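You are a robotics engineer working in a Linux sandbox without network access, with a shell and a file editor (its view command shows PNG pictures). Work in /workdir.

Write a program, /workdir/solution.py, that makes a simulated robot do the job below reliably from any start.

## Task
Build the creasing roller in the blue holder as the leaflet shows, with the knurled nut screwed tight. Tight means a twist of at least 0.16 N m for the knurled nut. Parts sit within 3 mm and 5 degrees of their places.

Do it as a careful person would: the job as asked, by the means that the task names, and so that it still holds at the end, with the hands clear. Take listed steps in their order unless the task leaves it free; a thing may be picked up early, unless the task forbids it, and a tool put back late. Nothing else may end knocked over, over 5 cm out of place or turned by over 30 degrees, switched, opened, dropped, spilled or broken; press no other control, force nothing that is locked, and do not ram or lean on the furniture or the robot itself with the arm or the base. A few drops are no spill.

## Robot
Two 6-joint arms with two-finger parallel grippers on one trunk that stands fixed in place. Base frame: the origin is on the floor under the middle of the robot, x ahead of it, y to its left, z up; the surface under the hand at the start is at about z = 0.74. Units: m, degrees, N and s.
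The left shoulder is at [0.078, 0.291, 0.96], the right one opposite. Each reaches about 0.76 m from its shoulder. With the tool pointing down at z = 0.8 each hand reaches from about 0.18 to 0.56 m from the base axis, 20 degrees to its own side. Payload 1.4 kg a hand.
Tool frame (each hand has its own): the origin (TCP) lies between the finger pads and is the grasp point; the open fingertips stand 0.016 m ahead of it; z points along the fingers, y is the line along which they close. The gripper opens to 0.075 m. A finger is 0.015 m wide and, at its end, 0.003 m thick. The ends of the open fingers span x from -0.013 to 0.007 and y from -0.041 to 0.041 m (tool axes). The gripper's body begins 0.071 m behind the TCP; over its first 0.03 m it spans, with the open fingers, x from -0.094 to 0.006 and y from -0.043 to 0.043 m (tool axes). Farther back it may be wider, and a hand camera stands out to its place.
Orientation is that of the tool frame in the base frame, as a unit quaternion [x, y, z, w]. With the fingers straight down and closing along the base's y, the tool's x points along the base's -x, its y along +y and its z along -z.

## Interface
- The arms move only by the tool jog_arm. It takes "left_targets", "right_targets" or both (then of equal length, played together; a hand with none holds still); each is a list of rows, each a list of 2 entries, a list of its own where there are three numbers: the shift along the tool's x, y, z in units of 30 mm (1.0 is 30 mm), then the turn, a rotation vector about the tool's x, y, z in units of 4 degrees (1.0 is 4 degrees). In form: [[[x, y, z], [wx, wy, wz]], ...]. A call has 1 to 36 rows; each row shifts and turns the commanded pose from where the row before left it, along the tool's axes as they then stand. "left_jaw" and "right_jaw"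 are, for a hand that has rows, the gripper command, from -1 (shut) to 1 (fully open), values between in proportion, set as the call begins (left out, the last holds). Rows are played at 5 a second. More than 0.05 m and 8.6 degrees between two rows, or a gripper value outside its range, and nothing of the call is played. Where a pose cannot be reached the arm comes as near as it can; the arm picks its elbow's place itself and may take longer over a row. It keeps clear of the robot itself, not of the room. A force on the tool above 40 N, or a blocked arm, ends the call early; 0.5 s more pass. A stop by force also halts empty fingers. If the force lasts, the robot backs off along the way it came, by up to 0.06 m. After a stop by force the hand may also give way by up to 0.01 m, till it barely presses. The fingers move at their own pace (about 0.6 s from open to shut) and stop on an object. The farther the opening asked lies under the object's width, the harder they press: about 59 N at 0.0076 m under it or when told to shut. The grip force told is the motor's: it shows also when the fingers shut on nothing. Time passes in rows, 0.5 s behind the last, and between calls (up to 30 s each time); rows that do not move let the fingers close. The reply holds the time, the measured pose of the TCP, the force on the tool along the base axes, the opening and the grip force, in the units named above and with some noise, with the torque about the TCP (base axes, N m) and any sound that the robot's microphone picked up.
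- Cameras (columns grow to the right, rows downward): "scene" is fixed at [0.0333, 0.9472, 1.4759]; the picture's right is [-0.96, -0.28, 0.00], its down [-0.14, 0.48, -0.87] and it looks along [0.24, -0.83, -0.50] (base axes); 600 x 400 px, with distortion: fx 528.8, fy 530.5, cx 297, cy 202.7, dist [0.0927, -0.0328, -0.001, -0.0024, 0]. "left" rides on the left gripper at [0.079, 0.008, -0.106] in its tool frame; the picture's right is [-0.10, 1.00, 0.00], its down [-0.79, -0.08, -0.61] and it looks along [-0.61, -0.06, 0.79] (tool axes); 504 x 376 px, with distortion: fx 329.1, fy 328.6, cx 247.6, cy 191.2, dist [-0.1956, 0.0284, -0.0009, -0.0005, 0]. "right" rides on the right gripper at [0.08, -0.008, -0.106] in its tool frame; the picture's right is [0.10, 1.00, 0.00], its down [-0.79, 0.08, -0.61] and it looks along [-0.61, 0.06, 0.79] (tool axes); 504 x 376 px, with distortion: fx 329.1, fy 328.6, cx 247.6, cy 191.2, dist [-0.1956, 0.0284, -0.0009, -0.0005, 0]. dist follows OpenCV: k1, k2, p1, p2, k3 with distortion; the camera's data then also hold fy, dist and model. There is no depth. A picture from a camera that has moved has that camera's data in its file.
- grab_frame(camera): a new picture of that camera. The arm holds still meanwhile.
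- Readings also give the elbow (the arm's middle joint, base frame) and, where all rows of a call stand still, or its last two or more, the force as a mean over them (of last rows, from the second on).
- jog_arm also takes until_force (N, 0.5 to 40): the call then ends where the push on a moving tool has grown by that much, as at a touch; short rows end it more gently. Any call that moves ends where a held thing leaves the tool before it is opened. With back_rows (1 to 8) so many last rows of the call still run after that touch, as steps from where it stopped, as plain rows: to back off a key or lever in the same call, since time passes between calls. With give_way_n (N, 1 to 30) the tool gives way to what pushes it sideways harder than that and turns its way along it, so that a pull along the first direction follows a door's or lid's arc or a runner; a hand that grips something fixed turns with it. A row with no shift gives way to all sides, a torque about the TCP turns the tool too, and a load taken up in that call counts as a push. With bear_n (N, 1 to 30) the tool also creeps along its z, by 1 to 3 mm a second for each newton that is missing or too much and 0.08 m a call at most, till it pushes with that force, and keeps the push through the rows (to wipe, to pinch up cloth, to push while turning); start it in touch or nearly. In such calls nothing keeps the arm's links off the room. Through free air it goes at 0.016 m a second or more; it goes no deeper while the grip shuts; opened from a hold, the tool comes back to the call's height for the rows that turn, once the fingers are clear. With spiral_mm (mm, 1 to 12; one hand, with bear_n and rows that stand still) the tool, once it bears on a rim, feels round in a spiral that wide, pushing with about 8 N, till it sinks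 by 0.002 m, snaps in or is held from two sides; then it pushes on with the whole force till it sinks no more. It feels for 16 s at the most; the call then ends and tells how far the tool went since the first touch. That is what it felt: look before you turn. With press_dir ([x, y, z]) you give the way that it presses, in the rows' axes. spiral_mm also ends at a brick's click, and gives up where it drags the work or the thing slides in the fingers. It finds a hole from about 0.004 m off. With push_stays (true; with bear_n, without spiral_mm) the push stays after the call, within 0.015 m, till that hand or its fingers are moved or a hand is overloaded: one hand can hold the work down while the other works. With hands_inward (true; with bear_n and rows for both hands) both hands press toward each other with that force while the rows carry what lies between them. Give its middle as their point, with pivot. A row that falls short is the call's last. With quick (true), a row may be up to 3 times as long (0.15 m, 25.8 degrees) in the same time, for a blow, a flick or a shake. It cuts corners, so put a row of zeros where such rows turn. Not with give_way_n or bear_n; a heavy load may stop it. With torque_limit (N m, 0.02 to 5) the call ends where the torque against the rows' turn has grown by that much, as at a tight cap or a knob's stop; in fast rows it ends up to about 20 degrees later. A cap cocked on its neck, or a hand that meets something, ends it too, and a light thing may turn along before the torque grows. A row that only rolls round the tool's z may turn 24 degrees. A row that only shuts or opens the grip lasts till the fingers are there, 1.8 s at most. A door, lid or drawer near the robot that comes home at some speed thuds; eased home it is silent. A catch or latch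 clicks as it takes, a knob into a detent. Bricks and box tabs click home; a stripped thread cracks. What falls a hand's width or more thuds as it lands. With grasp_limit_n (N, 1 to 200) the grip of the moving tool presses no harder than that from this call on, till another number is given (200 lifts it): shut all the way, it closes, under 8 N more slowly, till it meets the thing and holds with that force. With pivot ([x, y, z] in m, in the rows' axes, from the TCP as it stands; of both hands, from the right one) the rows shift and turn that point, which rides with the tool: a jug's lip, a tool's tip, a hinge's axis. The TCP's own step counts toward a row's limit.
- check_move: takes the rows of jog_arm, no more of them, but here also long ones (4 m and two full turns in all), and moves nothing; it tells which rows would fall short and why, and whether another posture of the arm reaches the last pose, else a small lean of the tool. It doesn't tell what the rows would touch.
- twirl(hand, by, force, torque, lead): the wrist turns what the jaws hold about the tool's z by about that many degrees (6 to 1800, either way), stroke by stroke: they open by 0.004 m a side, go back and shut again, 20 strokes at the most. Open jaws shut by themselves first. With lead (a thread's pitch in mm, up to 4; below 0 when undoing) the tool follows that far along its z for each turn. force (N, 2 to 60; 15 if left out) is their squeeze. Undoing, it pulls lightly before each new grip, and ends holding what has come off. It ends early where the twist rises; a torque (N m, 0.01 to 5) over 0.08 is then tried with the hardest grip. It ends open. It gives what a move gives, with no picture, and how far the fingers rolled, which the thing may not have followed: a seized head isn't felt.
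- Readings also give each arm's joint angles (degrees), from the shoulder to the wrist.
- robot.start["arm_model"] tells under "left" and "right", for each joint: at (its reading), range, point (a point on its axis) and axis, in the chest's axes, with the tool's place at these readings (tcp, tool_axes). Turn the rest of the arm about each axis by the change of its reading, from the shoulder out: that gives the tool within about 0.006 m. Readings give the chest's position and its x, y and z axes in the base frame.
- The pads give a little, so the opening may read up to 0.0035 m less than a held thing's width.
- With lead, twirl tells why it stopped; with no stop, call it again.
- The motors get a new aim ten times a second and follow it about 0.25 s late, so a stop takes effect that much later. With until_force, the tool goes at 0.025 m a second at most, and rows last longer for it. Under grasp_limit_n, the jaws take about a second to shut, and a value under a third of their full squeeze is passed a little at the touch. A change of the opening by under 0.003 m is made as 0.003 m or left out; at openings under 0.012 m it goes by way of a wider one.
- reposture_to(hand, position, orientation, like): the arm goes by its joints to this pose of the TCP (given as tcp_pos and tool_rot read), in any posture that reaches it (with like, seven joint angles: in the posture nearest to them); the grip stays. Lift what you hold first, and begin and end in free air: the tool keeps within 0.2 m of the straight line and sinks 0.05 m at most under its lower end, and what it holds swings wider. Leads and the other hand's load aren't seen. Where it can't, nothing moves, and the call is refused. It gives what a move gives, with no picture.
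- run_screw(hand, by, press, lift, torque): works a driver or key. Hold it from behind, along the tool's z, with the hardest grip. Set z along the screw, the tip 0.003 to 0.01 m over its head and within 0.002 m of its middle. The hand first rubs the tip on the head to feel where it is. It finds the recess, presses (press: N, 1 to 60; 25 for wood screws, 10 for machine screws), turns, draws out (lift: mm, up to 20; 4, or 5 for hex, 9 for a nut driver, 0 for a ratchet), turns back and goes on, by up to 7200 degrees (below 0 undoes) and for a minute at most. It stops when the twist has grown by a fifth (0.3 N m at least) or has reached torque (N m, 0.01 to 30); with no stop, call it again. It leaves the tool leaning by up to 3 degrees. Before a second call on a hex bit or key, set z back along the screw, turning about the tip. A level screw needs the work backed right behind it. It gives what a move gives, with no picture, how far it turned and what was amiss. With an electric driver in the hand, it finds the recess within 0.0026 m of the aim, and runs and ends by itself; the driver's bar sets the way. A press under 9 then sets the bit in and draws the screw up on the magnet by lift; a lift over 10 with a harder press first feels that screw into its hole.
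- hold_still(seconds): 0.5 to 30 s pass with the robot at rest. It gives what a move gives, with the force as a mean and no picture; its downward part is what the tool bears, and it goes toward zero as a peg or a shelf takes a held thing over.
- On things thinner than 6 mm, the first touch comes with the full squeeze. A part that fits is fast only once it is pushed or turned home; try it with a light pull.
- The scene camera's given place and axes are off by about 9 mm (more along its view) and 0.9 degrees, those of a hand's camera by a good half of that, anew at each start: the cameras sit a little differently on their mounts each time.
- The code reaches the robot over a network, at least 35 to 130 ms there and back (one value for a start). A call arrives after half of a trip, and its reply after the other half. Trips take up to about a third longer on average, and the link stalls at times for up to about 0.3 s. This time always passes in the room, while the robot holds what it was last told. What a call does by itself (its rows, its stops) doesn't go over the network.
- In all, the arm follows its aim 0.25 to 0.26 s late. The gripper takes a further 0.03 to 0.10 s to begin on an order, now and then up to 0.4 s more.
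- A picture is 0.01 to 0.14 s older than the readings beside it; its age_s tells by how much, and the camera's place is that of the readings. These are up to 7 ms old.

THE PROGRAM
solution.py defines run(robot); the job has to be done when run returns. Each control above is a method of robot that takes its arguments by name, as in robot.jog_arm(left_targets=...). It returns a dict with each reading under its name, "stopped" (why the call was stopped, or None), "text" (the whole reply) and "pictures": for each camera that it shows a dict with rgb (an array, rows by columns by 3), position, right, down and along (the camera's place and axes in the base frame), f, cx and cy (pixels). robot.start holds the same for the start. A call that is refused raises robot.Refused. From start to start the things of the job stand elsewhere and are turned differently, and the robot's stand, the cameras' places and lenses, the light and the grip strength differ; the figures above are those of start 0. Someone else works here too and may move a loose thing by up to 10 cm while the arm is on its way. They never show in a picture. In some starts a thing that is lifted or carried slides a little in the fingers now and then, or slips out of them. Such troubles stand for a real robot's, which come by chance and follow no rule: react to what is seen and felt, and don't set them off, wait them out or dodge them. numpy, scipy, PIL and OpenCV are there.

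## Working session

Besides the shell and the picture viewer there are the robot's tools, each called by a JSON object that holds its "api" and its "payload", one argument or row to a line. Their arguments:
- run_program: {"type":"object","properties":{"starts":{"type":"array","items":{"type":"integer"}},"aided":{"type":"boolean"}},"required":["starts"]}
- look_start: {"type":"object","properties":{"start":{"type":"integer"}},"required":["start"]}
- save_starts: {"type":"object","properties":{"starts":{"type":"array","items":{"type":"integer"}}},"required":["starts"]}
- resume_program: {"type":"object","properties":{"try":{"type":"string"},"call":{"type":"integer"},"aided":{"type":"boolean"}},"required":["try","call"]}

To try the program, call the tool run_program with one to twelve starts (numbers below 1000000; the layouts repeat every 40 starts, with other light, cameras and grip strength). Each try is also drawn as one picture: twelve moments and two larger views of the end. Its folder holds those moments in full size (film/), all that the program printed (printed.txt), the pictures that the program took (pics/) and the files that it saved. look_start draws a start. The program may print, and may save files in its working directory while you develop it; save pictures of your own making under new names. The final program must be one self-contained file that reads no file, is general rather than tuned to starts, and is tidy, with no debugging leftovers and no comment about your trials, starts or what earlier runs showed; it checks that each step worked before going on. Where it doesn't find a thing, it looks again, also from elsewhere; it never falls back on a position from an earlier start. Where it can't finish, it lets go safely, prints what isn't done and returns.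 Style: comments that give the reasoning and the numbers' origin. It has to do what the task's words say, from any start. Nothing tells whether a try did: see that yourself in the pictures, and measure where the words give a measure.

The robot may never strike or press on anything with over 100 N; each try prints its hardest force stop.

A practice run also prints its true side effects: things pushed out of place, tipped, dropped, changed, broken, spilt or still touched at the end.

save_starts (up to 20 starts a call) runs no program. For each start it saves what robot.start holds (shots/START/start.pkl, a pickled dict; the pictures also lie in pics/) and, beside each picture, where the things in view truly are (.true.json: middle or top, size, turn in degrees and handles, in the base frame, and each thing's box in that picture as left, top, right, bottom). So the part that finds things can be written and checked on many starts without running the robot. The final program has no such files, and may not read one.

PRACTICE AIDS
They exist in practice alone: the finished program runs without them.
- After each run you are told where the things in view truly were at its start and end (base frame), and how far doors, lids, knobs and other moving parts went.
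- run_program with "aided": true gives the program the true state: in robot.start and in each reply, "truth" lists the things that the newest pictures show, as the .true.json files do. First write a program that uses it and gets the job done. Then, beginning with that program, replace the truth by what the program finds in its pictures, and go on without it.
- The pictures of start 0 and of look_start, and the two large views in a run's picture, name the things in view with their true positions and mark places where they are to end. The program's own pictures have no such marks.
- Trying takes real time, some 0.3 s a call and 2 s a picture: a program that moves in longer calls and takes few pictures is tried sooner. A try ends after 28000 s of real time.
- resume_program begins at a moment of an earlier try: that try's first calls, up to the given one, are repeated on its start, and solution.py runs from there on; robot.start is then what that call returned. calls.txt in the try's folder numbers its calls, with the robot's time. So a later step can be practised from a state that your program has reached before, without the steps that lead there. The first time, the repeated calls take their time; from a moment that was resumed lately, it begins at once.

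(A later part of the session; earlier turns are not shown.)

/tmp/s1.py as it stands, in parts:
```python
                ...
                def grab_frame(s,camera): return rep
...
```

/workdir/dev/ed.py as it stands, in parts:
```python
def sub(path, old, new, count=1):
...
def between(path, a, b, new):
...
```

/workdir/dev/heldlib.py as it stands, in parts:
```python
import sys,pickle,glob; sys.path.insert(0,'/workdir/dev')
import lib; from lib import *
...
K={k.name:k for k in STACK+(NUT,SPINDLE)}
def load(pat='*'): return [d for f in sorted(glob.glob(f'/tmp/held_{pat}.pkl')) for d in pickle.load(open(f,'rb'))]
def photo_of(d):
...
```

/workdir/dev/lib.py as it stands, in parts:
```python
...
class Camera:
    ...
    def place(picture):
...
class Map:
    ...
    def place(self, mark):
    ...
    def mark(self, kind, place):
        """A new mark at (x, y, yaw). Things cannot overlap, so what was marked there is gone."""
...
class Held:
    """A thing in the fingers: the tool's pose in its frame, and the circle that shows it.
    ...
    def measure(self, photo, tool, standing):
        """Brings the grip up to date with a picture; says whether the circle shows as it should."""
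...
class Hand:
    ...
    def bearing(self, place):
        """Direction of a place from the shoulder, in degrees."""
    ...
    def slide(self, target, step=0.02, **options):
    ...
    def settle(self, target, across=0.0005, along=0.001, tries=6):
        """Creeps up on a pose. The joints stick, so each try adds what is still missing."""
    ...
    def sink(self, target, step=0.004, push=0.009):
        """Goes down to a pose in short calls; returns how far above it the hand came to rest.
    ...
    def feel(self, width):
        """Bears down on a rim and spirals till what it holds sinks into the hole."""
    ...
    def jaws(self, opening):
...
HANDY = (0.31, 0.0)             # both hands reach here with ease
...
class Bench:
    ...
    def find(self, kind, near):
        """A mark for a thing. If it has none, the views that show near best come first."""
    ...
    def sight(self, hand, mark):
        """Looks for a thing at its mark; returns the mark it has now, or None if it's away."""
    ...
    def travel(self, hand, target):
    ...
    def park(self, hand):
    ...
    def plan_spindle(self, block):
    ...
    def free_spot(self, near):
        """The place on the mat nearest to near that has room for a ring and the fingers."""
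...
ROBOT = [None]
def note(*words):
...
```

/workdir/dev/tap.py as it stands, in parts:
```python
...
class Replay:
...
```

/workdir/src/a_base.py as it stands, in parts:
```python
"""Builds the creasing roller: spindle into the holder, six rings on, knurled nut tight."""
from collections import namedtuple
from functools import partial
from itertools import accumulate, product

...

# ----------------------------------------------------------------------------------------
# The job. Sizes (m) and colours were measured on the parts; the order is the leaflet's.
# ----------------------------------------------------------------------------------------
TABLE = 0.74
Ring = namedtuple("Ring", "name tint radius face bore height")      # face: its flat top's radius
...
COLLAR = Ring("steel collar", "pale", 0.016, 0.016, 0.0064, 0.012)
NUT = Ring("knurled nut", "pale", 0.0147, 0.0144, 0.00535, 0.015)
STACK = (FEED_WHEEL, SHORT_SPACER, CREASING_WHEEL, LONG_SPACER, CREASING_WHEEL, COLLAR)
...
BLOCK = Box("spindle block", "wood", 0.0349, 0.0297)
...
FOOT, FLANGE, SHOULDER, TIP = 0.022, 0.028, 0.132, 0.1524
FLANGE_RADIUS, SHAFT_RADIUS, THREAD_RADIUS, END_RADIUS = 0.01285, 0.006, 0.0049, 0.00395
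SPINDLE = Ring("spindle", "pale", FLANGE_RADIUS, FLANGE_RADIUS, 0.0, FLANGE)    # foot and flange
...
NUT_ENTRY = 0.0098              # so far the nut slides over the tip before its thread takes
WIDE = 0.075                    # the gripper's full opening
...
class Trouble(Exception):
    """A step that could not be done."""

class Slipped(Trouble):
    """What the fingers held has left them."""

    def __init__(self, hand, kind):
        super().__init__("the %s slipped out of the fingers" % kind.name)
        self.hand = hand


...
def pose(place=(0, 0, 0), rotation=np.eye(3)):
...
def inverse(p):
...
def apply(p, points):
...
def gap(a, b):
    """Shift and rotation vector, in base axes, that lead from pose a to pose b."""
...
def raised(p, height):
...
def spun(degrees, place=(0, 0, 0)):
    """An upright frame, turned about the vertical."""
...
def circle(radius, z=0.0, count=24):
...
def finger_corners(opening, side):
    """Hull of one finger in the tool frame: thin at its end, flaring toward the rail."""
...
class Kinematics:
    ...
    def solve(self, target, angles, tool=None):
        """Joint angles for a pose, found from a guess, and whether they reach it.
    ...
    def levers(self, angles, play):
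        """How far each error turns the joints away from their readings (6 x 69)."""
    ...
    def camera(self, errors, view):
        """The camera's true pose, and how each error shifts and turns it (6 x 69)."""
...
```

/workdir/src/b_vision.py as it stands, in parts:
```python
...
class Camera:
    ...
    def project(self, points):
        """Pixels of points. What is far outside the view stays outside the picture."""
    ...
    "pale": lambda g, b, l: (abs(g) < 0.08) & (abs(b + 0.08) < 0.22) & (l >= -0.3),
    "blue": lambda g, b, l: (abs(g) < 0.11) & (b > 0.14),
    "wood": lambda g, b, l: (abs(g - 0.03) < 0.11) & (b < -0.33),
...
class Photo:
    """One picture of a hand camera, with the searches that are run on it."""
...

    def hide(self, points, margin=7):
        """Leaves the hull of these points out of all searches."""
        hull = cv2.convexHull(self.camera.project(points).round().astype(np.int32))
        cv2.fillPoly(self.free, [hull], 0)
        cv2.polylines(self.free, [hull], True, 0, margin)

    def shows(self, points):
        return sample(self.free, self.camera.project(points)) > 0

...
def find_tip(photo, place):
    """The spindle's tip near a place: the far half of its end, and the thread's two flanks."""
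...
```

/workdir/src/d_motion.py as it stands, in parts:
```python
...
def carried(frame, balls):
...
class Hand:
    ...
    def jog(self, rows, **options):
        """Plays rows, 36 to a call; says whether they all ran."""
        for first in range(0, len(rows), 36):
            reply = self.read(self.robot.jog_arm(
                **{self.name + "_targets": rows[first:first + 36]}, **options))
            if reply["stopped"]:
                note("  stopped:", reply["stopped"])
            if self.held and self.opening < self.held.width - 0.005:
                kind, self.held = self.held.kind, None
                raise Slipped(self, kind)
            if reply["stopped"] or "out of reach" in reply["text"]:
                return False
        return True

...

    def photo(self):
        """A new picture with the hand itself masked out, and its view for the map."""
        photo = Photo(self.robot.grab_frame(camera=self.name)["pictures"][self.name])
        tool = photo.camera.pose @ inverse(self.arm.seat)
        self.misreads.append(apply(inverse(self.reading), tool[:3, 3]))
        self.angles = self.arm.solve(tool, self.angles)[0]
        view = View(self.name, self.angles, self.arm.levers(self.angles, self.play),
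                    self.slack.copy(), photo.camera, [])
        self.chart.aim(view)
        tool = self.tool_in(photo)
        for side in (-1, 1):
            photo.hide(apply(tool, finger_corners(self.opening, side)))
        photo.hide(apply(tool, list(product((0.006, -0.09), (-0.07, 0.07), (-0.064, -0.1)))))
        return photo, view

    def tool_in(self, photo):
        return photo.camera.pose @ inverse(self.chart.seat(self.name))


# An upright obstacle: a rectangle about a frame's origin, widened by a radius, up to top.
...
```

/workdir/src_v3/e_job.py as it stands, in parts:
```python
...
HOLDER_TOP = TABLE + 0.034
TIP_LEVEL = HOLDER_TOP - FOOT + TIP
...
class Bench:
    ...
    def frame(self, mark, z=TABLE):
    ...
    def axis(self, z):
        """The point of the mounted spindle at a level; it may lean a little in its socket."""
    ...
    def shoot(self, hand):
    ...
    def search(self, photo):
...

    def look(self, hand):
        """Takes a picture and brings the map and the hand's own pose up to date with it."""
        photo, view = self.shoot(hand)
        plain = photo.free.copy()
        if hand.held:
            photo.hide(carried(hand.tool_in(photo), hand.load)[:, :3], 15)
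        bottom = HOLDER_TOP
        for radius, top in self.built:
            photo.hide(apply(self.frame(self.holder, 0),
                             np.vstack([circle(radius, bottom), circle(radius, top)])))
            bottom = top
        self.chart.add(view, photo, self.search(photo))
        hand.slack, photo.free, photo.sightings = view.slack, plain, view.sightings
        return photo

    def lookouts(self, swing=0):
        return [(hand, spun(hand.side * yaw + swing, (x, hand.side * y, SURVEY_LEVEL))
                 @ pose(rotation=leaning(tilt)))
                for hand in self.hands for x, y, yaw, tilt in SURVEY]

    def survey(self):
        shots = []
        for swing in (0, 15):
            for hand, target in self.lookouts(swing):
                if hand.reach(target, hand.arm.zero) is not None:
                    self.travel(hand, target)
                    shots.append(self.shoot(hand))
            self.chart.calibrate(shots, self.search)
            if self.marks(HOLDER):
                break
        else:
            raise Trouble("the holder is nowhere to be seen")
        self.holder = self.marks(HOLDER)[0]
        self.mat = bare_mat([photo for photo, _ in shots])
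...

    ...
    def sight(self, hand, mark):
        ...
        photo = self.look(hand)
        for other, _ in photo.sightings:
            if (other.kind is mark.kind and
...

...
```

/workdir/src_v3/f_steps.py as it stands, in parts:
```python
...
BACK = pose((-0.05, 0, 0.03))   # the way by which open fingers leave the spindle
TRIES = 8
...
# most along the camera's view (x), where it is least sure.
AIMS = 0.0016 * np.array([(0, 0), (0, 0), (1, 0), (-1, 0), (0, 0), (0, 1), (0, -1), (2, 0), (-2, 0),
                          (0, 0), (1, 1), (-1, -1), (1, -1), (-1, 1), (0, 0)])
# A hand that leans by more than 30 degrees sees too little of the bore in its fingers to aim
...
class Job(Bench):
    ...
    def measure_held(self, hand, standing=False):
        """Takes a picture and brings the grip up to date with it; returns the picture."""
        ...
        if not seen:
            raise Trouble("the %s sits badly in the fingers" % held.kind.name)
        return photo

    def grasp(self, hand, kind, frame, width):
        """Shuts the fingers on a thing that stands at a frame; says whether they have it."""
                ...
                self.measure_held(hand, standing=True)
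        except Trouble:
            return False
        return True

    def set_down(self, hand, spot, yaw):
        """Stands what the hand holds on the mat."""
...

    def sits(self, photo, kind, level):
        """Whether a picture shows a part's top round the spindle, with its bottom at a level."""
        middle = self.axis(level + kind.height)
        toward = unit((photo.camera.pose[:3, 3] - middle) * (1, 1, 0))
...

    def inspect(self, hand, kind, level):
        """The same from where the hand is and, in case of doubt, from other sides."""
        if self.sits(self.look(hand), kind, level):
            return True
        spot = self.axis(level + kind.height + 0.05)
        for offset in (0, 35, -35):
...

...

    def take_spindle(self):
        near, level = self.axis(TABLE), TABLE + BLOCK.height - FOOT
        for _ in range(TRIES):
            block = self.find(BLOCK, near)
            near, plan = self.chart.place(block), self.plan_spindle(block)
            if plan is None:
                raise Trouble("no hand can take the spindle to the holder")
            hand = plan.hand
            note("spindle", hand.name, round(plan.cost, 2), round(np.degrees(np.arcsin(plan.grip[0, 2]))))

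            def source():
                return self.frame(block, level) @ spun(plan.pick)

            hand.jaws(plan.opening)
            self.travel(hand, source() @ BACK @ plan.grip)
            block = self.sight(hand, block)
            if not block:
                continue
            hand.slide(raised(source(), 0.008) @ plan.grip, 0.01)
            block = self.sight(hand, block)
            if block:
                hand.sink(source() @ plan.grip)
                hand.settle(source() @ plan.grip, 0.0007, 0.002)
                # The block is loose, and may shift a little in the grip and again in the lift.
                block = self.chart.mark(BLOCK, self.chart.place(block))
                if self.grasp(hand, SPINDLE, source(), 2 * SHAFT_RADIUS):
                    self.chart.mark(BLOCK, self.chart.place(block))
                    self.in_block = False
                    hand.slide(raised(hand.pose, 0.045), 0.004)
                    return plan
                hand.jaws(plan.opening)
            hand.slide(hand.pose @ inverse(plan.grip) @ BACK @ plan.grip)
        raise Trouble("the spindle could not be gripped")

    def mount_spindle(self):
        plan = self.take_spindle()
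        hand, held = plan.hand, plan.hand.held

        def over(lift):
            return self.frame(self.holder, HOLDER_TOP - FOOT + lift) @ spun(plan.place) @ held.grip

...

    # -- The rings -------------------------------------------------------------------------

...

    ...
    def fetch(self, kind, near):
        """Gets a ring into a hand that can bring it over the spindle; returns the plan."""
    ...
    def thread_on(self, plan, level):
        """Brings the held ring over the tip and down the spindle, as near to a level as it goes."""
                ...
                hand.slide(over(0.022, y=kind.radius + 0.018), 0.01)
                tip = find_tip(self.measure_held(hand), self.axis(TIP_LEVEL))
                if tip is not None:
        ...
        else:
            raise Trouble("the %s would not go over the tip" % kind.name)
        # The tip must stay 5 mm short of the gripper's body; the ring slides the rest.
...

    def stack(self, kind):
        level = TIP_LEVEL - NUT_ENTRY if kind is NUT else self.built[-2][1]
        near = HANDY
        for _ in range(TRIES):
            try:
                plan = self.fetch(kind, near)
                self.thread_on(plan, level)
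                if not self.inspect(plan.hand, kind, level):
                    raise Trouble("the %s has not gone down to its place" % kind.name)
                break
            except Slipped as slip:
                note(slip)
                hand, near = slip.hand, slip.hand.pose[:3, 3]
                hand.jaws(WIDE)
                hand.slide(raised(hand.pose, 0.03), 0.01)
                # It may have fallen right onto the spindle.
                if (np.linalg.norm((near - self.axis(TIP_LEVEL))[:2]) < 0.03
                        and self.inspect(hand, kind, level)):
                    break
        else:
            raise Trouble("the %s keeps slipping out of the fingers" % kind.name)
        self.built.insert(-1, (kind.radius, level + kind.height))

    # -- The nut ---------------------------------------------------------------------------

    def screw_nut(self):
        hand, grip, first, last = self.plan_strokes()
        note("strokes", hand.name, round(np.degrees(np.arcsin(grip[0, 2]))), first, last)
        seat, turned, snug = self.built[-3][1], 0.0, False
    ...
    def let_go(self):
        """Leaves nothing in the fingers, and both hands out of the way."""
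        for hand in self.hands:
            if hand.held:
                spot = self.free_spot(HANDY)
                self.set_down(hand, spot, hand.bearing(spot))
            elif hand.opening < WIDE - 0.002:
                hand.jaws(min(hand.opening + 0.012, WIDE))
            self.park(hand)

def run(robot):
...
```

```bash
cd /workdir; cat > /tmp/e2.py <<'E'
import sys; sys.path.insert(0,'/workdir/dev')
from ed import *
sub('a_base.py','from collections import namedtuple\n','from collections import namedtuple\nfrom copy import copy\n')
sub('a_base.py','NUT = Ring("knurled nut", "pale",','NUT = Ring("knurled nut", "grey",')
sub('b_vision.py','''    "blue": lambda''','''    "grey": lambda g, b, l: (abs(g) < 0.08) & (abs(b + 0.08) < 0.22),
    "blue": lambda''')
between('b_vision.py','    def hide(','    def shows(','''    def without(self, points, margin=7):
        """The same picture, with the hull of these points left out of all searches."""
        rest, hull = copy(self), cv2.convexHull(self.camera.project(points).round().astype(np.int32))
        rest.free = cv2.polylines(cv2.fillPoly(self.free.copy(), [hull], 0), [hull], True, 0, margin)
        return rest

''')
between('d_motion.py','    def photo(self):','    def tool_in(','''    def photo(self):
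        """A new picture, and its view for the map."""
        photo = Photo(self.robot.grab_frame(camera=self.name)["pictures"][self.name])
        tool = photo.camera.pose @ inverse(self.arm.seat)
        self.misreads.append(apply(inverse(self.reading), tool[:3, 3]))
        self.angles = self.arm.solve(tool, self.angles)[0]
        view = View(self.name, self.angles, self.arm.levers(self.angles, self.play),
                    self.slack.copy(), photo.camera, [])
        self.chart.aim(view)
        return photo, view

    def past_fingers(self, photo):
        """The picture without the fingers and the gripper's body."""
        body = np.array(list(product((0.006, -0.09), (-0.07, 0.07), (-0.064, -0.1))))
        for part in (finger_corners(self.opening, -1), finger_corners(self.opening, 1), body):
            photo = photo.without(apply(self.tool_in(photo), part))
        return photo

''')
between('e_job.py','    def look(self, hand):','    def lookouts(','''    def look(self, hand):
        """Takes a picture and brings the map and the hand's own pose up to date with it."""
        photo, view = self.shoot(hand)
        rest, bottom = hand.past_fingers(photo), HOLDER_TOP
        if hand.held:
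            rest = rest.without(carried(hand.tool_in(photo), hand.load)[:, :3], 15)
        for radius, top in self.built:
            rest = rest.without(apply(self.frame(self.holder, 0),
                                      np.vstack([circle(radius, bottom), circle(radius, top)])))
            bottom = top
        self.chart.add(view, rest, self.search(rest))
        hand.slack = view.slack
        return photo

''')
sub('e_job.py','''                    shots.append(self.shoot(hand))
''','''                    photo, view = self.shoot(hand)
                    shots.append((hand.past_fingers(photo), view))
''')
sub('e_job.py','for other, _ in photo.sightings:','for other, _ in self.chart.views[-1].sightings:')
sub('f_steps.py','''        if self.sits(self.look(hand), kind, level):
            return True
        spot''','''        if self.sits(hand, kind, level):
            return True
        spot''')
sub('f_steps.py','''                if self.sits(self.look(hand), kind, level):''','''                if self.sits(hand, kind, level):''')
sub('f_steps.py','''    def sits(self, photo, kind, level):
        """Whether a picture shows a part's top round the spindle, with its bottom at a level."""
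''','''    def sits(self, hand, kind, level):
        """Whether a picture shows a part's top round the spindle, with its bottom at a level."""
        photo = hand.past_fingers(self.look(hand))
''')
sub('f_steps.py','tip = find_tip(self.measure_held(hand), self.axis(TIP_LEVEL))','tip = find_tip(hand.past_fingers(self.measure_held(hand)), self.axis(TIP_LEVEL))')
E
python /tmp/e2.py; grep -h "stroke " runs/0[23]*/notes.txt | grep True | cut -c1-120 | head -30
```

```text
494   stroke 2152 52 [-0.22  0.23 -1.06] [0.02, -0.01, 0.02] True [([0.437, 0.05, 0.894], 0, 41.0)]
480   stroke 2151 41 [ 0.34 -0.39 -1.32] [0.0, -0.04, -0.06] True [([0.387, 0.0, 0.894], 0, -57.0)]
496   stroke 1972 -120 [ 2.11  0.28 -1.77] [-0.03, -0.04, 0.0] True [([0.388, 0.049, 0.894], 1, 75.0)]
424   stroke 2022 -76 [-1.2  -0.13 -1.02] [-0.01, 0.06, -0.02] True [([0.486, 0.1, 0.894], 0, -152.0)]
431   stroke 2150 122 [-0.22 -0.59 -0.32] [0.04, -0.05, -0.05] True [([0.387, -0.05, 0.894], 0, -29.0)]
419   stroke 2152 43 [-0.15  0.89 -1.79] [-0.01, 0.05, -0.05] True [([0.387, 0.0, 0.894], 0, -56.0)]
432   stroke 1973 -121 [ 2.23  3.25 -1.06] [0.07, -0.04, 0.07] True [([0.438, 0.051, 0.894], 1, 149.0)]
500   stroke 2151 44 [-0.7   0.15  0.79] [0.03, 0.02, -0.03] True [([0.387, 0.0, 0.894], 0, 44.0)]
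461   stroke 2148 122 [-1.21  0.16  3.37] [-0.03, 0.02, -0.02] True [([0.386, -0.05, 0.894], 0, 153.0)]
420   stroke 2149 114 [-0.47 -0.93 -0.66] [0.03, -0.07, -0.04] True [([0.437, -0.05, 0.894], 0, -166.0)]
466   stroke 2157 96 [ 0.01 -0.61  1.75] [0.03, -0.05, -0.06] True [([0.487, -0.05, 0.894], 0, -4.0)]
481   stroke 1971 -130 [ 1.74  1.25 -1.89] [0.03, -0.02, 0.06] True [([0.387, 0.0, 0.894], 0, 130.0)]
452   stroke 2149 116 [0.63 0.12 0.83] [-0.03, 0.04, -0.05] True [([0.387, -0.1, 0.894], 0, 166.0)]
```

```bash
cd /workdir; cat > /tmp/e3.py <<'E'
import sys; sys.path.insert(0,'/workdir/dev')
from ed import *
between('a_base.py','class Slipped(Trouble):','\n\n# ------','''class Askew(Trouble):
    """What the fingers hold has to be put down and taken anew."""


class Slipped(Trouble):
    """What the fingers held has left them."""

    def __init__(self, hand, kind):
        super().__init__("the %s slipped out of the fingers" % kind.name)
        self.hand = hand
''')
sub('f_steps.py','''AIMS = 0.0016 * np.array([(0, 0), (0, 0), (1, 0), (-1, 0), (0, 0), (0, 1), (0, -1), (2, 0), (-2, 0),
                          (0, 0), (1, 1), (-1, -1), (1, -1), (-1, 1), (0, 0)])''',
'''AIMS = 0.0016 * np.array([(0, 0), (0, 0), (1, 0), (-1, 0), (0, 0), (0, 1), (0, -1), (2, 0), (-2, 0)])''')
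sub('f_steps.py','raise Trouble("the %s sits badly','raise Askew("the %s sits badly')
sub('f_steps.py','''        except Trouble:
            return False
        return True
''','''        except Askew:
            return False
        return True
''')
sub('f_steps.py','raise Trouble("the %s would not go over the tip"','raise Askew("the %s would not go over the tip"')
sub('f_steps.py','''    def sits(self''','''    def empty_hands(self):
        for hand in self.hands:
            if hand.held:
                hand.slide(raised(hand.pose, 0.02), 0.005)
                spot = self.free_spot(HANDY)
                self.set_down(hand, spot, hand.bearing(spot))

    def sits(self''')
between('f_steps.py','    def stack(self, kind):','    # -- The nut','''    def stack(self, kind):
        level = TIP_LEVEL - NUT_ENTRY if kind is NUT else self.built[-2][1]
        near = HANDY
        for _ in range(TRIES):
            try:
                self.empty_hands()
                plan = self.fetch(kind, near)
                self.thread_on(plan, level)
                if not self.inspect(plan.hand, kind, level):
                    raise Trouble("the %s has not gone down to its place" % kind.name)
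                break
            except Askew as trouble:
                print("Trying again: %s." % trouble)
            except Slipped as slip:
                print("Trying again: %s." % slip)
                note(slip)
                hand, near = slip.hand, slip.hand.pose[:3, 3]
                hand.jaws(WIDE)
                hand.slide(raised(hand.pose, 0.03), 0.01)
                # It may have fallen right onto the spindle.
                if (np.linalg.norm((near - self.axis(TIP_LEVEL))[:2]) < 0.03
                        and self.inspect(hand, kind, level)):
                    break
        else:
            raise Trouble("%d tries were not enough" % TRIES)
        self.built.insert(-1, (kind.radius, level + kind.height))

''')
between('f_steps.py','    def take_spindle(self):','    # -- The rings','''    def take_spindle(self):
        """Draws the spindle out of its block; returns the plan."""
        near, level = self.axis(TABLE), TABLE + BLOCK.height - FOOT
        for _ in range(TRIES):
            block = self.find(BLOCK, near)
            near, plan = self.chart.place(block), self.plan_spindle(block)
            if plan is None:
                raise Trouble("no hand can take the spindle to the holder")
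            hand = plan.hand
            note("spindle", hand.name, round(plan.cost, 2), round(np.degrees(np.arcsin(plan.grip[0, 2]))))

            def source():
                return self.frame(block, level) @ spun(plan.pick)

            hand.jaws(plan.opening)
            self.travel(hand, source() @ BACK @ plan.grip)
            block = self.sight(hand, block)
            if not block:
                continue
            hand.slide(raised(source(), 0.008) @ plan.grip, 0.01)
            block = self.sight(hand, block)
            if block:
                hand.sink(source() @ plan.grip)
                hand.settle(source() @ plan.grip, 0.0007, 0.002)
                # The block is loose, and may shift a little in the grip and again in the lift.
                block = self.chart.mark(BLOCK, self.chart.place(block))
                if self.grasp(hand, SPINDLE, source(), 2 * SHAFT_RADIUS) and self.draw(hand, block):
                    return plan
                hand.jaws(plan.opening)
            hand.slide(hand.pose @ inverse(plan.grip) @ BACK @ plan.grip)
        raise Trouble("the spindle could not be gripped")

    def draw(self, hand, block):
        """Lifts the gripped spindle clear of its block; says whether it has come along."""
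        start = hand.pose
        self.chart.mark(BLOCK, self.chart.place(block))
        try:
            hand.slide(raised(start, 0.045), 0.004)
            self.measure_held(hand)
        except Askew:
            hand.sink(start)
            return False
        except Slipped:
            return False
        self.in_block = False
        return True

    def mount_spindle(self):
        plan = self.take_spindle()
        hand, held = plan.hand, plan.hand.held

        def over(lift):
            return self.frame(self.holder, HOLDER_TOP - FOOT + lift) @ spun(plan.place) @ held.grip

        self.travel(hand, over(FOOT + 0.028))
        for _ in range(TRIES):
            self.measure_held(hand)
            hand.slide(over(FOOT + 0.012), 0.005)
            hand.sink(over(FOOT + 0.003))
            self.measure_held(hand)
            hand.settle(over(FOOT + 0.003), 0.0004, 0.0025)
            note("  aimed", gap(over(0), hand.pose)[:3] * 1e3)
            rest = hand.sink(over(FOOT - 0.008), 0.003)
            if rest > 0.004:
                hand.feel(0.003)
                rest = -gap(hand.pose, over(FOOT - 0.008))[2]
                note("  felt", rest * 1e3)
            if rest < 0.004 and hand.sink(over(-0.001), 0.005) < 0.005:
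                break
            hand.slide(raised(hand.pose, 0.02), 0.005)
        else:
            raise Trouble("the spindle's foot would not go into the socket")
        hand.jaws(plan.opening)
        hand.slide(over(0) @ inverse(held.grip) @ BACK @ held.grip, 0.01)
        self.built = [(FLANGE_RADIUS, HOLDER_TOP - FOOT + FLANGE), (SHAFT_RADIUS, TIP_LEVEL)]
        if not self.inspect(hand, SPINDLE, HOLDER_TOP - FOOT):
            raise Trouble("the spindle does not stand in the holder")

''')
between('f_steps.py','''        for hand in self.hands:
            if hand.held:
                spot = self.free_spot(HANDY)
                self.set_down(hand, spot, hand.bearing(spot))
            elif''','            self.park(hand)','''        self.empty_hands()
        for hand in self.hands:
            hand.jaws(min(hand.opening + 0.012, WIDE))
''')
E
python /tmp/e3.py; bash dev/build.sh; python dev/final.py; cat > /tmp/t4.py <<'E'
import sys; sys.path.insert(0,'/workdir/dev')
from heldlib import *
D=load('031_start20[47]'); last=None
for d in D:
    k=K[d['kind']]
    if d['standing'] or d['kind']!=last['kind']: h=Held(k,d['grip'],d['width'])
    last=d; ok=h.measure(Photo.__new__(Photo) if 0 else photo_of(d),d['tool'],d['standing']) if 0 else None
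    p=photo_of(d); p.free[:]=1; ok=h.measure(p,d['tool'],d['standing']); print(d['call'],k.name,ok,*h.last)
E
cd /tmp; python t4.py | tail -22; cat > /tmp/r1.py <<'E'
import sys; sys.path.insert(0,'/workdir/dev')
import lib; from tap import *
lib.mark_step=lambda *a: None; lib.note=print
r=Replay(sys.argv[1]); lib.ROBOT[0]=r
try: lib.run(r)
except End as e: print('end',e)
E
python r1.py 031_start204
```

```text
1767 lines; longest 104
85 feed wheel True [ 0.    0.05 -0.   -0.   21.01  6.48] 0.8875
91 feed wheel True [-0.   -0.03 -0.   -0.   20.97  6.48] 0.9
126 short spacer True [ 0.6   0.29  0.   -0.   13.18  6.5 ] 0.875
130 short spacer True [ 0.01 -0.01  0.   -0.   13.19  6.51] 0.875
136 short spacer True [-0.01  0.01  0.   -0.   13.19  6.52] 0.9
165 creasing wheel True [-0.08 -0.59  0.   -0.   20.94  6.48] 1.0
169 creasing wheel True [-0.   -0.01  0.   -0.   20.96  6.48] 0.9625
174 creasing wheel True [ 0.01  0.01 -0.   -0.   20.97  6.47] 0.975
209 long spacer True [-0.09 -1.22  0.   -0.   13.    6.42] 0.8375
213 long spacer True [ 0.01  0.    0.   -0.   13.    6.44] 0.975
218 long spacer True [ 0.01  0.02  0.   -0.   13.01  6.45] 0.9125
255 creasing wheel True [ 0.54 -0.27  0.    0.   20.87  6.46] 0.8125
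288 creasing wheel True [ 0.04  0.14  0.   -0.   20.93  6.43] 0.9125
311 creasing wheel True [ 0.16  0.06  0.    0.   20.87  6.48] 0.975
315 creasing wheel True [ 0.    0.    0.   -0.   20.9   6.48] 0.9625
321 creasing wheel True [ 0.01 -0.    0.   -0.   20.9   6.48] 0.9625
352 steel collar True [ 1.1   0.33  0.   -0.   16.    6.47] 0.8875
356 steel collar True [ 0.04 -0.01 -0.   -0.   16.03  6.45] 0.7625
361 steel collar True [-0.    0.   -0.   -0.   16.02  6.44] 0.825
385 knurled nut True [ 0.73 -0.41  0.   -0.   14.71  5.43] 0.875
389 knurled nut True [-0.   -0.01 -0.    0.   14.64  5.42] 0.9
395 knurled nut True [-0.01 -0.   -0.   -0.   14.62  5.43] 0.8875
spindle left 1.09 15
  grasp 0.0108
  held [-0.22  0.29  0.   -0.   12.89] 0.925 at [397.38 298.67 747.44] [([0.401, 0.296, 0.824], 0, -124.0)]
end (43, 'grab_frame')
```

```bash
cd /workdir; cat > /tmp/e4.py <<'E'
import sys; sys.path.insert(0,'/workdir/dev')
from ed import *
sub('d_motion.py','''            if self.held and self.opening < self.held.width - 0.005:
''','''            if self.held and (self.opening < self.held.width - 0.005
                              or "left the tool" in (reply["stopped"] or "")):
''')
sub('f_steps.py','''            hand.slide(raised(start, 0.045), 0.004)
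            self.measure_held(hand)
''','''            if not hand.slide(raised(start, 0.045), 0.004):
                raise Askew("the spindle sticks in its block")
            self.measure_held(hand)
''')
E
python /tmp/e4.py; bash dev/build.sh; python dev/final.py; cp dev/main.py solution.py
```

```text
1769 lines; longest 104
```

{"api": "run_program", "payload": {
  "starts": [214,215,216,217,218,219,220,221,222,223,224,225],
  "aided": true
}}

```text
start 214: the program ran to its end; ended at 822 s after 505 calls; force stops 0; side effects: none; picture: runs/032_start214/film.png
truly, at the start (base frame, m): steel spindle middle [0.562, 0.164, 0.824], turned -68.0 degrees; feed wheel middle [0.371, 0.094, 0.749], turned -133.0 degrees; short spacer middle [0.322, -0.017, 0.748], turned -73.0 degrees; creasing wheel middle [0.496, -0.112, 0.747], turned -5.0 degrees; long spacer middle [0.443, 0.23, 0.756], turned 69.0 degrees; creasing wheel middle [0.563, -0.001, 0.747], turned -100.0 degrees; steel collar middle [0.442, 0.172, 0.746], turned 159.0 degrees; knurled nut middle [0.417, -0.117, 0.747], turned -114.0 degrees; gusset envelope right flap middle [0.399, 0.431, 0.741], turned to -0.0 degrees (shut 90.0, open 0.0); gusset envelope right gusset middle [0.399, 0.46, 0.741], turned to -0.0 degrees (shut 90.0, open 0.0); spindle block middle [0.562, 0.164, 0.755], turned -68.0 degrees; gusset envelope bottom gusset middle [0.331, 0.55, 0.741], turned to 0.0 degrees (shut 90.0, open 0.0); gusset envelope bottom flap middle [0.283, 0.55, 0.741], turned to 0.0 degrees (shut 90.0, open 0.0); gusset envelope middle [0.399, 0.55, 0.741], turned -90.0 degrees; gusset envelope top gusset middle [0.469, 0.55, 0.741], turned to 0.0 degrees (shut 90.0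, open 0.0); gusset envelope top flap middle [0.504, 0.55, 0.741], turned to 0.0 degrees (shut 90.0, open 0.0)
truly, at the end (base frame, m): steel spindle middle [0.437, 0.05, 0.828], turned -93.0 degrees; feed wheel middle [0.437, 0.05, 0.789], turned -137.0 degrees; short spacer middle [0.437, 0.05, 0.806], turned -59.0 degrees; creasing wheel middle [0.437, 0.05, 0.867], turned 10.0 degrees; long spacer middle [0.437, 0.05, 0.844], turned 41.0 degrees; creasing wheel middle [0.437, 0.051, 0.821], turned -92.0 degrees; steel collar middle [0.437, 0.05, 0.88], turned 140.0 degrees; knurled nut middle [0.437, 0.05, 0.894], turned -102.0 degrees; gusset envelope right flap middle [0.399, 0.431, 0.741], turned to -0.0 degrees (shut 90.0, open 0.0); gusset envelope right gusset middle [0.399, 0.46, 0.741], turned to -0.0 degrees (shut 90.0, open 0.0); gusset envelope bottom flap middle [0.283, 0.55, 0.741], turned to 0.0 degrees (shut 90.0, open 0.0); gusset envelope bottom gusset middle [0.331, 0.55, 0.741], turned to 0.0 degrees (shut 90.0, open 0.0); gusset envelope middle [0.399, 0.55, 0.741], turned -90.0 degrees; gusset envelope top gusset middle [0.469, 0.55, 0.741], turned to 0.0 degrees (shut 90.0, open 0.0); gusset envelope left gusset middle [0.399, 0.64, 0.741], turned to -0.0 degrees (shut 90.0, open 0.0); gusset envelope top flap middle [0.504, 0.55, 0.741], turned to 0.0 degrees (shut 90.0, open 0.0)
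truly, parts that move: gusset envelope right flap turns from 90 (shut) to 0 (open) degrees: -0 at the start, -0 to -0 on the way, -0 at the end; gusset envelope right gusset turns from 90 (shut) to 0 (open) degrees: -0 at the start, -0 to -0 on the way, -0 at the end; gusset envelope bottom gusset turns from 90 (shut) to 0 (open) degrees: 0 at the start, 0 to 0 on the way, 0 at the end; gusset envelope bottom flap turns from 90 (shut) to 0 (open) degrees: 0 at the start, 0 to 0 on the way, 0 at the end; gusset envelope top gusset turns from 90 (shut) to 0 (open) degrees: 0 at the start, 0 to 0 on the way, 0 at the end; gusset envelope top flap turns from 90 (shut) to 0 (open) degrees: 0 at the start, 0 to 0 on the way, 0 at the end; gusset envelope tab turns from 90 (shut) to 0 (open) degrees: 0 at the start, 0 to 0 on the way, 0 at the end; gusset envelope left gusset turns from 90 (shut) to 0 (open) degrees: -0 at the start, -0 to -0 on the way, -0 at the end
The creasing roller is built and its nut is tight.

start 215: the program ran to its end; ended at 793 s after 462 calls; force stops 0; side effects: none; picture: runs/032_start215/film.png
truly, at the start (base frame, m): steel spindle middle [0.468, 0.211, 0.824], turned -102.0 degrees; feed wheel middle [0.455, 0.335, 0.749], turned 152.0 degrees; short spacer middle [0.388, 0.071, 0.748], turned -14.0 degrees; creasing wheel middle [0.647, -0.121, 0.747], turned 176.0 degrees; long spacer middle [0.598, 0.105, 0.756], turned 122.0 degrees; creasing wheel middle [0.515, -0.046, 0.747], turned 107.0 degrees; steel collar middle [0.314, -0.008, 0.746], turned 44.0 degrees; knurled nut middle [0.44, -0.082, 0.747], turned 159.0 degrees; spindle block middle [0.468, 0.211, 0.755], turned -102.0 degrees; gusset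 envelope right flap middle [0.449, 0.431, 0.741], turned to -0.0 degrees (shut 90.0, open 0.0); gusset envelope right gusset middle [0.449, 0.46, 0.741], turned to -0.0 degrees (shut 90.0, open 0.0); gusset envelope bottom flap middle [0.333, 0.55, 0.741], turned to 0.0 degrees (shut 90.0, open 0.0); gusset envelope bottom gusset middle [0.381, 0.55, 0.741], turned to 0.0 degrees (shut 90.0, open 0.0); gusset envelope middle [0.449, 0.55, 0.741], turned -90.0 degrees; gusset envelope top gusset middle [0.519, 0.55, 0.741], turned to 0.0 degrees (shut 90.0, open 0.0)
truly, at the end (base frame, m): steel spindle middle [0.487, 0.05, 0.828], turned -93.0 degrees; feed wheel middle [0.487, 0.05, 0.789], turned 113.0 degrees; short spacer middle [0.487, 0.05, 0.806], turned -14.0 degrees; creasing wheel middle [0.487, 0.05, 0.867], turned -165.0 degrees; long spacer middle [0.487, 0.05, 0.844], turned 106.0 degrees; creasing wheel middle [0.487, 0.05, 0.821], turned 110.0 degrees; steel collar middle [0.487, 0.05, 0.88], turned 61.0 degrees; knurled nut middle [0.487, 0.05, 0.894], turned 170.0 degrees; gusset envelope bottom flap middle [0.333, 0.55, 0.741], turned to 0.0 degrees (shut 90.0, open 0.0); gusset envelope right flap middle [0.449, 0.431, 0.741], turned to -0.0 degrees (shut 90.0, open 0.0); gusset envelope right gusset middle [0.449, 0.46, 0.741], turned to -0.0 degrees (shut 90.0, open 0.0); gusset envelope bottom gusset middle [0.381, 0.55, 0.741], turned to 0.0 degrees (shut 90.0, open 0.0); spindle block middle [0.465, 0.212, 0.755], turned -102.0 degrees; gusset envelope middle [0.449, 0.55, 0.741], turned -90.0 degrees; gusset envelope top gusset middle [0.519, 0.55, 0.741], turned to 0.0 degrees (shut 90.0, open 0.0); gusset envelope left gusset middle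 [0.449, 0.64, 0.741], turned to -0.0 degrees (shut 90.0, open 0.0)
truly, parts that move: gusset envelope right flap turns from 90 (shut) to 0 (open) degrees: -0 at the start, -0 to -0 on the way, -0 at the end; gusset envelope right gusset turns from 90 (shut) to 0 (open) degrees: -0 at the start, -0 to -0 on the way, -0 at the end; gusset envelope bottom flap turns from 90 (shut) to 0 (open) degrees: 0 at the start, 0 to 0 on the way, 0 at the end; gusset envelope bottom gusset turns from 90 (shut) to 0 (open) degrees: 0 at the start, 0 to 0 on the way, 0 at the end; gusset envelope top gusset turns from 90 (shut) to 0 (open) degrees: 0 at the start, 0 to 0 on the way, 0 at the end; gusset envelope top flap turns from 90 (shut) to 0 (open) degrees: 0 at the start, 0 to 0 on the way, 0 at the end; gusset envelope left gusset turns from 90 (shut) to 0 (open) degrees: -0 at the start, -0 to -0 on the way, -0 at the end
The creasing roller is built and its nut is tight.

start 216: the program ran to its end; ended at 923 s after 540 calls; force stops 0; side effects: none; picture: runs/032_start216/film.png
truly, at the start (base frame, m): steel spindle middle [0.314, 0.202, 0.824], turned -118.0 degrees; feed wheel middle [0.348, -0.07, 0.749], turned -37.0 degrees; short spacer middle [0.343, -0.231, 0.748], turned -124.0 degrees; creasing wheel middle [0.305, 0.385, 0.747], turned 146.0 degrees; long spacer middle [0.314, 0.016, 0.756], turned -129.0 degrees; creasing wheel middle [0.562, 0.265, 0.747], turned 44.0 degrees; steel collar middle [0.444, -0.007, 0.746], turned 33.0 degrees; knurled nut middle [0.564, -0.035, 0.747], turned 148.0 degrees; spindle block middle [0.314, 0.202, 0.755], turned -118.0 degrees; gusset envelope right flap middle [0.349, 0.481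, 0.741], turned to -0.0 degrees (shut 90.0, open 0.0); gusset envelope right gusset middle [0.349, 0.51, 0.741], turned to -0.0 degrees (shut 90.0, open 0.0)
truly, at the end (base frame, m): steel spindle middle [0.387, 0.1, 0.828], turned -93.0 degrees; feed wheel middle [0.387, 0.1, 0.789], turned -15.0 degrees; creasing wheel middle [0.387, 0.1, 0.821], turned 79.0 degrees; long spacer middle [0.387, 0.1, 0.844], turned -114.0 degrees; creasing wheel middle [0.387, 0.1, 0.867], turned 15.0 degrees; steel collar middle [0.387, 0.1, 0.88], turned 22.0 degrees; knurled nut middle [0.387, 0.1, 0.894], turned 168.0 degrees; gusset envelope right flap middle [0.349, 0.481, 0.741], turned to -0.0 degrees (shut 90.0, open 0.0); gusset envelope right gusset middle [0.349, 0.51, 0.741], turned to -0.0 degrees (shut 90.0, open 0.0); spindle block middle [0.312, 0.202, 0.755], turned -118.0 degrees; gusset envelope bottom gusset middle [0.281, 0.6, 0.741], turned to 0.0 degrees (shut 90.0, open 0.0); gusset envelope middle [0.349, 0.6, 0.741], turned -90.0 degrees; gusset envelope top gusset middle [0.419, 0.6, 0.741], turned to 0.0 degrees (shut 90.0, open 0.0); gusset envelope top flap middle [0.454, 0.6, 0.741], turned to 0.0 degrees (shut 90.0, open 0.0); gusset envelope left gusset middle [0.349, 0.69, 0.741], turned to -0.0 degrees (shut 90.0, open 0.0); gusset envelope tab middle [0.492, 0.6, 0.741], turned to 0.0 degrees (shut 90.0, open 0.0)
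truly, parts that move: gusset envelope right flap turns from 90 (shut) to 0 (open) degrees: -0 at the start, -0 to -0 on the way, -0 at the end; gusset envelope right gusset turns from 90 (shut) to 0 (open) degrees: -0 at the start, -0 to -0 on the way, -0 at the end; gusset envelope top gusset turns from 90 (shut) to 0 (open) degrees: 0 at the start, 0 to 0 on the way, 0 at the end; gusset envelope top flap turns from 90 (shut) to 0 (open) degrees: 0 at the start, 0 to 0 on the way, 0 at the end; gusset envelope tab turns from 90 (shut) to 0 (open) degrees: 0 at the start, 0 to 0 on the way, 0 at the end; gusset envelope left gusset turns from 90 (shut) to 0 (open) degrees: -0 at the start, -0 to -0 on the way, -0 at the end; gusset envelope left flap turns from 90 (shut) to 0 (open) degrees: -0 at the start, -0 to -0 on the way, -0 at the end; gusset envelope bottom gusset turns from 90 (shut) to 0 (open) degrees: 0 at the start, 0 to 0 on the way, 0 at the end
The creasing roller is built and its nut is tight.

start 217: the program ran to its end; ended at 709 s after 431 calls; force stops 0; side effects: none; picture: runs/032_start217/film.png
truly, at the start (base frame, m): steel spindle middle [0.574, 0.199, 0.824], turned -89.0 degrees; feed wheel middle [0.451, 0.353, 0.749], turned -92.0 degrees; short spacer middle [0.456, -0.214, 0.748], turned -24.0 degrees; creasing wheel middle [0.506, -0.13, 0.747], turned 86.0 degrees; long spacer middle [0.329, 0.2, 0.756], turned 148.0 degrees; creasing wheel middle [0.564, 0.048, 0.747], turned -42.0 degrees; steel collar middle [0.529, -0.031, 0.746], turned -172.0 degrees; knurled nut middle [0.426, 0.099, 0.747], turned 37.0 degrees; spindle block middle [0.574, 0.199, 0.755], turned -89.0 degrees; gusset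 envelope right flap middle [0.449, 0.431, 0.741], turned to -0.0 degrees (shut 90.0, open 0.0); gusset envelope right gusset middle [0.449, 0.46, 0.741], turned to -0.0 degrees (shut 90.0, open 0.0)
truly, at the end (base frame, m): steel spindle middle [0.487, 0.05, 0.828], turned -90.0 degrees; feed wheel middle [0.487, 0.05, 0.789], turned -130.0 degrees; short spacer middle [0.487, 0.05, 0.806], turned 2.0 degrees; creasing wheel middle [0.488, 0.05, 0.867], turned 105.0 degrees; long spacer middle [0.488, 0.05, 0.844], turned 137.0 degrees; creasing wheel middle [0.487, 0.05, 0.821], turned -46.0 degrees; steel collar middle [0.488, 0.05, 0.88], turned -148.0 degrees; knurled nut middle [0.426, 0.099, 0.747], turned 37.0 degrees; gusset envelope bottom flap middle [0.333, 0.55, 0.741], turned to 0.0 degrees (shut 90.0, open 0.0); gusset envelope right flap middle [0.449, 0.431, 0.741], turned to -0.0 degrees (shut 90.0, open 0.0); gusset envelope right gusset middle [0.449, 0.46, 0.741], turned to -0.0 degrees (shut 90.0, open 0.0); gusset envelope bottom gusset middle [0.381, 0.55, 0.741], turned to 0.0 degrees (shut 90.0, open 0.0); gusset envelope middle [0.449, 0.55, 0.741], turned -90.0 degrees; gusset envelope top gusset middle [0.519, 0.55, 0.741], turned to 0.0 degrees (shut 90.0, open 0.0); gusset envelope top flap middle [0.555, 0.55, 0.741], turned to 0.0 degrees (shut 90.0, open 0.0); spindle block middle [0.568, 0.199, 0.755], turned -89.0 degrees
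truly, parts that move: gusset envelope right flap turns from 90 (shut) to 0 (open) degrees: -0 at the start, -0 to -0 on the way, -0 at the end; gusset envelope right gusset turns from 90 (shut) to 0 (open) degrees: -0 at the start, -0 to -0 on the way, -0 at the end; gusset envelope bottom flap turns from 90 (shut) to 0 (open) degrees: 0 at the start, 0 to 0 on the way, 0 at the end; gusset envelope bottom gusset turns from 90 (shut) to 0 (open) degrees: 0 at the start, 0 to 0 on the way, 0 at the end; gusset envelope top gusset turns from 90 (shut) to 0 (open) degrees: 0 at the start, 0 to 0 on the way, 0 at the end; gusset envelope top flap turns from 90 (shut) to 0 (open) degrees: 0 at the start, 0 to 0 on the way, 0 at the end; gusset envelope left gusset turns from 90 (shut) to 0 (open) degrees: -0 at the start, -0 to -0 on the way, -0 at the end; gusset envelope tab turns from 90 (shut) to 0 (open) degrees: 0 at the start, 0 to 0 on the way, 0 at the end
Could not put the knurled nut on: the knurled nut could not be gripped.
Not done: put the knurled nut on; screw the nut tight; take the hands away.

start 218: the program ran to its end; ended at 863 s after 496 calls; force stops 0; side effects: none; picture: runs/032_start218/film.png
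truly, at the start (base frame, m): steel spindle middle [0.457, 0.147, 0.824], turned -88.0 degrees; feed wheel middle [0.331, 0.166, 0.749], turned 117.0 degrees; short spacer middle [0.559, -0.152, 0.748], turned -92.0 degrees; creasing wheel middle [0.517, -0.009, 0.747], turned 38.0 degrees; long spacer middle [0.365, 0.243, 0.756], turned -115.0 degrees; creasing wheel middle [0.489, 0.067, 0.747], turned -85.0 degrees; steel collar middle [0.204, -0.006, 0.746], turned 21.0 degrees; knurled nut middle [0.305, 0.049, 0.747], turned 63.0 degrees; spindle block middle [0.457, 0.147, 0.755], turned -88.0 degrees; gusset envelope right flap middle [0.349, 0.381, 0.741], turned to -0.0 degrees (shut 90.0, open 0.0); gusset envelope right gusset middle [0.349, 0.41, 0.741], turned to -0.0 degrees (shut 90.0, open 0.0); gusset envelope middle [0.349, 0.5, 0.741], turned -90.0 degrees; gusset envelope bottom gusset middle [0.281, 0.5, 0.741], turned to 0.0 degrees (shut 90.0, open 0.0); gusset envelope top gusset middle [0.419, 0.5, 0.741], turned to 0.0 degrees (shut 90.0, open 0.0); gusset envelope bottom flap middle [0.233, 0.5, 0.741], turned to 0.0 degrees (shut 90.0, open 0.0); gusset envelope top flap middle [0.455, 0.5, 0.741], turned to 0.0 degrees (shut 90.0, open 0.0)
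truly, at the end (base frame, m): steel spindle middle [0.387, 0.0, 0.828], turned -93.0 degrees; feed wheel middle [0.387, -0.001, 0.789], turned 97.0 degrees; short spacer middle [0.387, 0.0, 0.806], turned -67.0 degrees; creasing wheel middle [0.387, 0.0, 0.867], turned 45.0 degrees; long spacer middle [0.386, 0.0, 0.844], turned -152.0 degrees; creasing wheel middle [0.387, 0.0, 0.821], turned -88.0 degrees; steel collar middle [0.387, 0.0, 0.88], turned -6.0 degrees; knurled nut middle [0.387, 0.0, 0.894], turned 51.0 degrees; gusset envelope right flap middle [0.349, 0.381, 0.741], turned to -0.0 degrees (shut 90.0, open 0.0); gusset envelope right gusset middle [0.349, 0.41, 0.741], turned to -0.0 degrees (shut 90.0, open 0.0); gusset envelope bottom flap middle [0.233, 0.5, 0.741], turned to 0.0 degrees (shut 90.0, open 0.0); gusset envelope bottom gusset middle [0.281, 0.5, 0.741], turned to 0.0 degrees (shut 90.0, open 0.0); gusset envelope middle [0.349, 0.5, 0.741], turned -90.0 degrees; gusset envelope top gusset middle [0.419, 0.5, 0.741], turned to 0.0 degrees (shut 90.0, open 0.0); gusset envelope top flap middle [0.455, 0.5, 0.741], turned to 0.0 degrees (shut 90.0, open 0.0); gusset envelope tab middle [0.492, 0.5, 0.741], turned to 0.0 degrees (shut 90.0, open 0.0)
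truly, parts that move: gusset envelope right flap turns from 90 (shut) to 0 (open) degrees: -0 at the start, -0 to -0 on the way, -0 at the end; gusset envelope right gusset turns from 90 (shut) to 0 (open) degrees: -0 at the start, -0 to -0 on the way, -0 at the end; gusset envelope bottom gusset turns from 90 (shut) to 0 (open) degrees: 0 at the start, 0 to 0 on the way, 0 at the end; gusset envelope top gusset turns from 90 (shut) to 0 (open) degrees: 0 at the start, 0 to 0 on the way, 0 at the end; gusset envelope bottom flap turns from 90 (shut) to 0 (open) degrees: 0 at the start, 0 to 0 on the way, 0 at the end; gusset envelope top flap turns from 90 (shut) to 0 (open) degrees: 0 at the start, 0 to 0 on the way, 0 at the end; gusset envelope tab turns from 90 (shut) to 0 (open) degrees: 0 at the start, 0 to 0 on the way, 0 at the end; gusset envelope left gusset turns from 90 (shut) to 0 (open) degrees: -0 at the start, -0 to -0 on the way, -0 at the end
The creasing roller is built and its nut is tight.

start 219: the program ran to its end; ended at 858 s after 509 calls; force stops 0; side effects: none; picture: runs/032_start219/film.png
truly, at the start (base frame, m): steel spindle middle [0.482, 0.289, 0.824], turned -116.0 degrees; feed wheel middle [0.354, 0.036, 0.749], turned 64.0 degrees; short spacer middle [0.507, 0.187, 0.748], turned -24.0 degrees; creasing wheel middle [0.282, -0.066, 0.747], turned 178.0 degrees; long spacer middle [0.621, 0.243, 0.756], turned -152.0 degrees; creasing wheel middle [0.328, 0.117, 0.747], turned 42.0 degrees; steel collar middle [0.468, -0.15, 0.746], turned -154.0 degrees; knurled nut middle [0.583, 0.038, 0.747], turned 121.0 degrees; spindle block middle [0.482, 0.289, 0.755], turned -116.0 degrees; gusset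 envelope right flap middle [0.399, 0.481, 0.741], turned to -0.0 degrees (shut 90.0, open 0.0); gusset envelope right gusset middle [0.399, 0.51, 0.741], turned to -0.0 degrees (shut 90.0, open 0.0); gusset envelope bottom gusset middle [0.331, 0.6, 0.741], turned to 0.0 degrees (shut 90.0, open 0.0); gusset envelope bottom flap middle [0.283, 0.6, 0.741], turned to 0.0 degrees (shut 90.0, open 0.0); gusset envelope middle [0.399, 0.6, 0.741], turned -90.0 degrees
truly, at the end (base frame, m): steel spindle middle [0.437, 0.1, 0.828], turned 177.0 degrees; feed wheel middle [0.436, 0.1, 0.789], turned 74.0 degrees; short spacer middle [0.437, 0.1, 0.806], turned -43.0 degrees; creasing wheel middle [0.437, 0.1, 0.867], turned -165.0 degrees; long spacer middle [0.437, 0.1, 0.844], turned -178.0 degrees; creasing wheel middle [0.437, 0.1, 0.821], turned 42.0 degrees; steel collar middle [0.437, 0.101, 0.88], turned -129.0 degrees; knurled nut middle [0.437, 0.1, 0.894], turned 86.0 degrees; gusset envelope right flap middle [0.399, 0.481, 0.741], turned to -0.0 degrees (shut 90.0, open 0.0); gusset envelope right gusset middle [0.399, 0.51, 0.741], turned to -0.0 degrees (shut 90.0, open 0.0); spindle block middle [0.48, 0.289, 0.755], turned -116.0 degrees; gusset envelope middle [0.399, 0.6, 0.741], turned -90.0 degrees; gusset envelope top gusset middle [0.469, 0.6, 0.741], turned to 0.0 degrees (shut 90.0, open 0.0); gusset envelope top flap middle [0.505, 0.6, 0.741], turned to 0.0 degrees (shut 90.0, open 0.0); gusset envelope left gusset middle [0.399, 0.69, 0.741], turned to -0.0 degrees (shut 90.0, open 0.0); gusset envelope tab middle [0.542, 0.6, 0.741], turned to 0.0 degrees (shut 90.0, open 0.0)
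truly, parts that move: gusset envelope right flap turns from 90 (shut) to 0 (open) degrees: -0 at the start, -0 to -0 on the way, -0 at the end; gusset envelope right gusset turns from 90 (shut) to 0 (open) degrees: -0 at the start, -0 to -0 on the way, -0 at the end; gusset envelope bottom gusset turns from 90 (shut) to 0 (open) degrees: 0 at the start, 0 to 0 on the way, 0 at the end; gusset envelope bottom flap turns from 90 (shut) to 0 (open) degrees: 0 at the start, 0 to 0 on the way, 0 at the end; gusset envelope top gusset turns from 90 (shut) to 0 (open) degrees: 0 at the start, 0 to 0 on the way, 0 at the end; gusset envelope top flap turns from 90 (shut) to 0 (open) degrees: 0 at the start, 0 to 0 on the way, 0 at the end; gusset envelope tab turns from 90 (shut) to 0 (open) degrees: 0 at the start, 0 to 0 on the way, 0 at the end; gusset envelope left gusset turns from 90 (shut) to 0 (open) degrees: -0 at the start, -0 to -0 on the way, -0 at the end
Trying again: the creasing wheel slipped out of the fingers.
The creasing roller is built and its nut is tight.

start 220: the program ran to its end; ended at 938 s after 575 calls; force stops 0; side effects: none; picture: runs/032_start220/film.png
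truly, at the start (base frame, m): steel spindle middle [0.554, 0.139, 0.824], turned -128.0 degrees; feed wheel middle [0.593, -0.013, 0.749], turned -32.0 degrees; short spacer middle [0.486, -0.24, 0.748], turned 53.0 degrees; creasing wheel middle [0.411, -0.111, 0.747], turned -89.0 degrees; long spacer middle [0.326, 0.117, 0.756], turned 139.0 degrees; creasing wheel middle [0.588, -0.117, 0.747], turned -144.0 degrees; steel collar middle [0.462, -0.358, 0.746], turned 175.0 degrees; knurled nut middle [0.453, 0.097, 0.747], turned 166.0 degrees; spindle block middle [0.554, 0.139, 0.755], turned -128.0 degrees; gusset envelope right flap middle [0.449, 0.331, 0.741], turned to -0.0 degrees (shut 90.0, open 0.0); gusset envelope right gusset middle [0.449, 0.36, 0.741], turned to -0.0 degrees (shut 90.0, open 0.0)
truly, at the end (base frame, m): steel spindle middle [0.487, -0.05, 0.828], turned 177.0 degrees; feed wheel middle [0.487, -0.05, 0.789], turned -48.0 degrees; short spacer middle [0.487, -0.05, 0.806], turned 72.0 degrees; creasing wheel middle [0.487, -0.05, 0.867], turned -90.0 degrees; long spacer middle [0.487, -0.05, 0.844], turned 109.0 degrees; creasing wheel middle [0.487, -0.05, 0.821], turned -136.0 degrees; steel collar middle [0.487, -0.05, 0.88], turned -151.0 degrees; knurled nut middle [0.487, -0.05, 0.894], turned 148.0 degrees; gusset envelope right gusset middle [0.449, 0.36, 0.741], turned to -0.0 degrees (shut 90.0, open 0.0); gusset envelope right flap middle [0.449, 0.331, 0.741], turned to -0.0 degrees (shut 90.0, open 0.0); gusset envelope top gusset middle [0.519, 0.45, 0.741], turned to 0.0 degrees (shut 90.0, open 0.0); gusset envelope top flap middle [0.555, 0.45, 0.741], turned to 0.0 degrees (shut 90.0, open 0.0)
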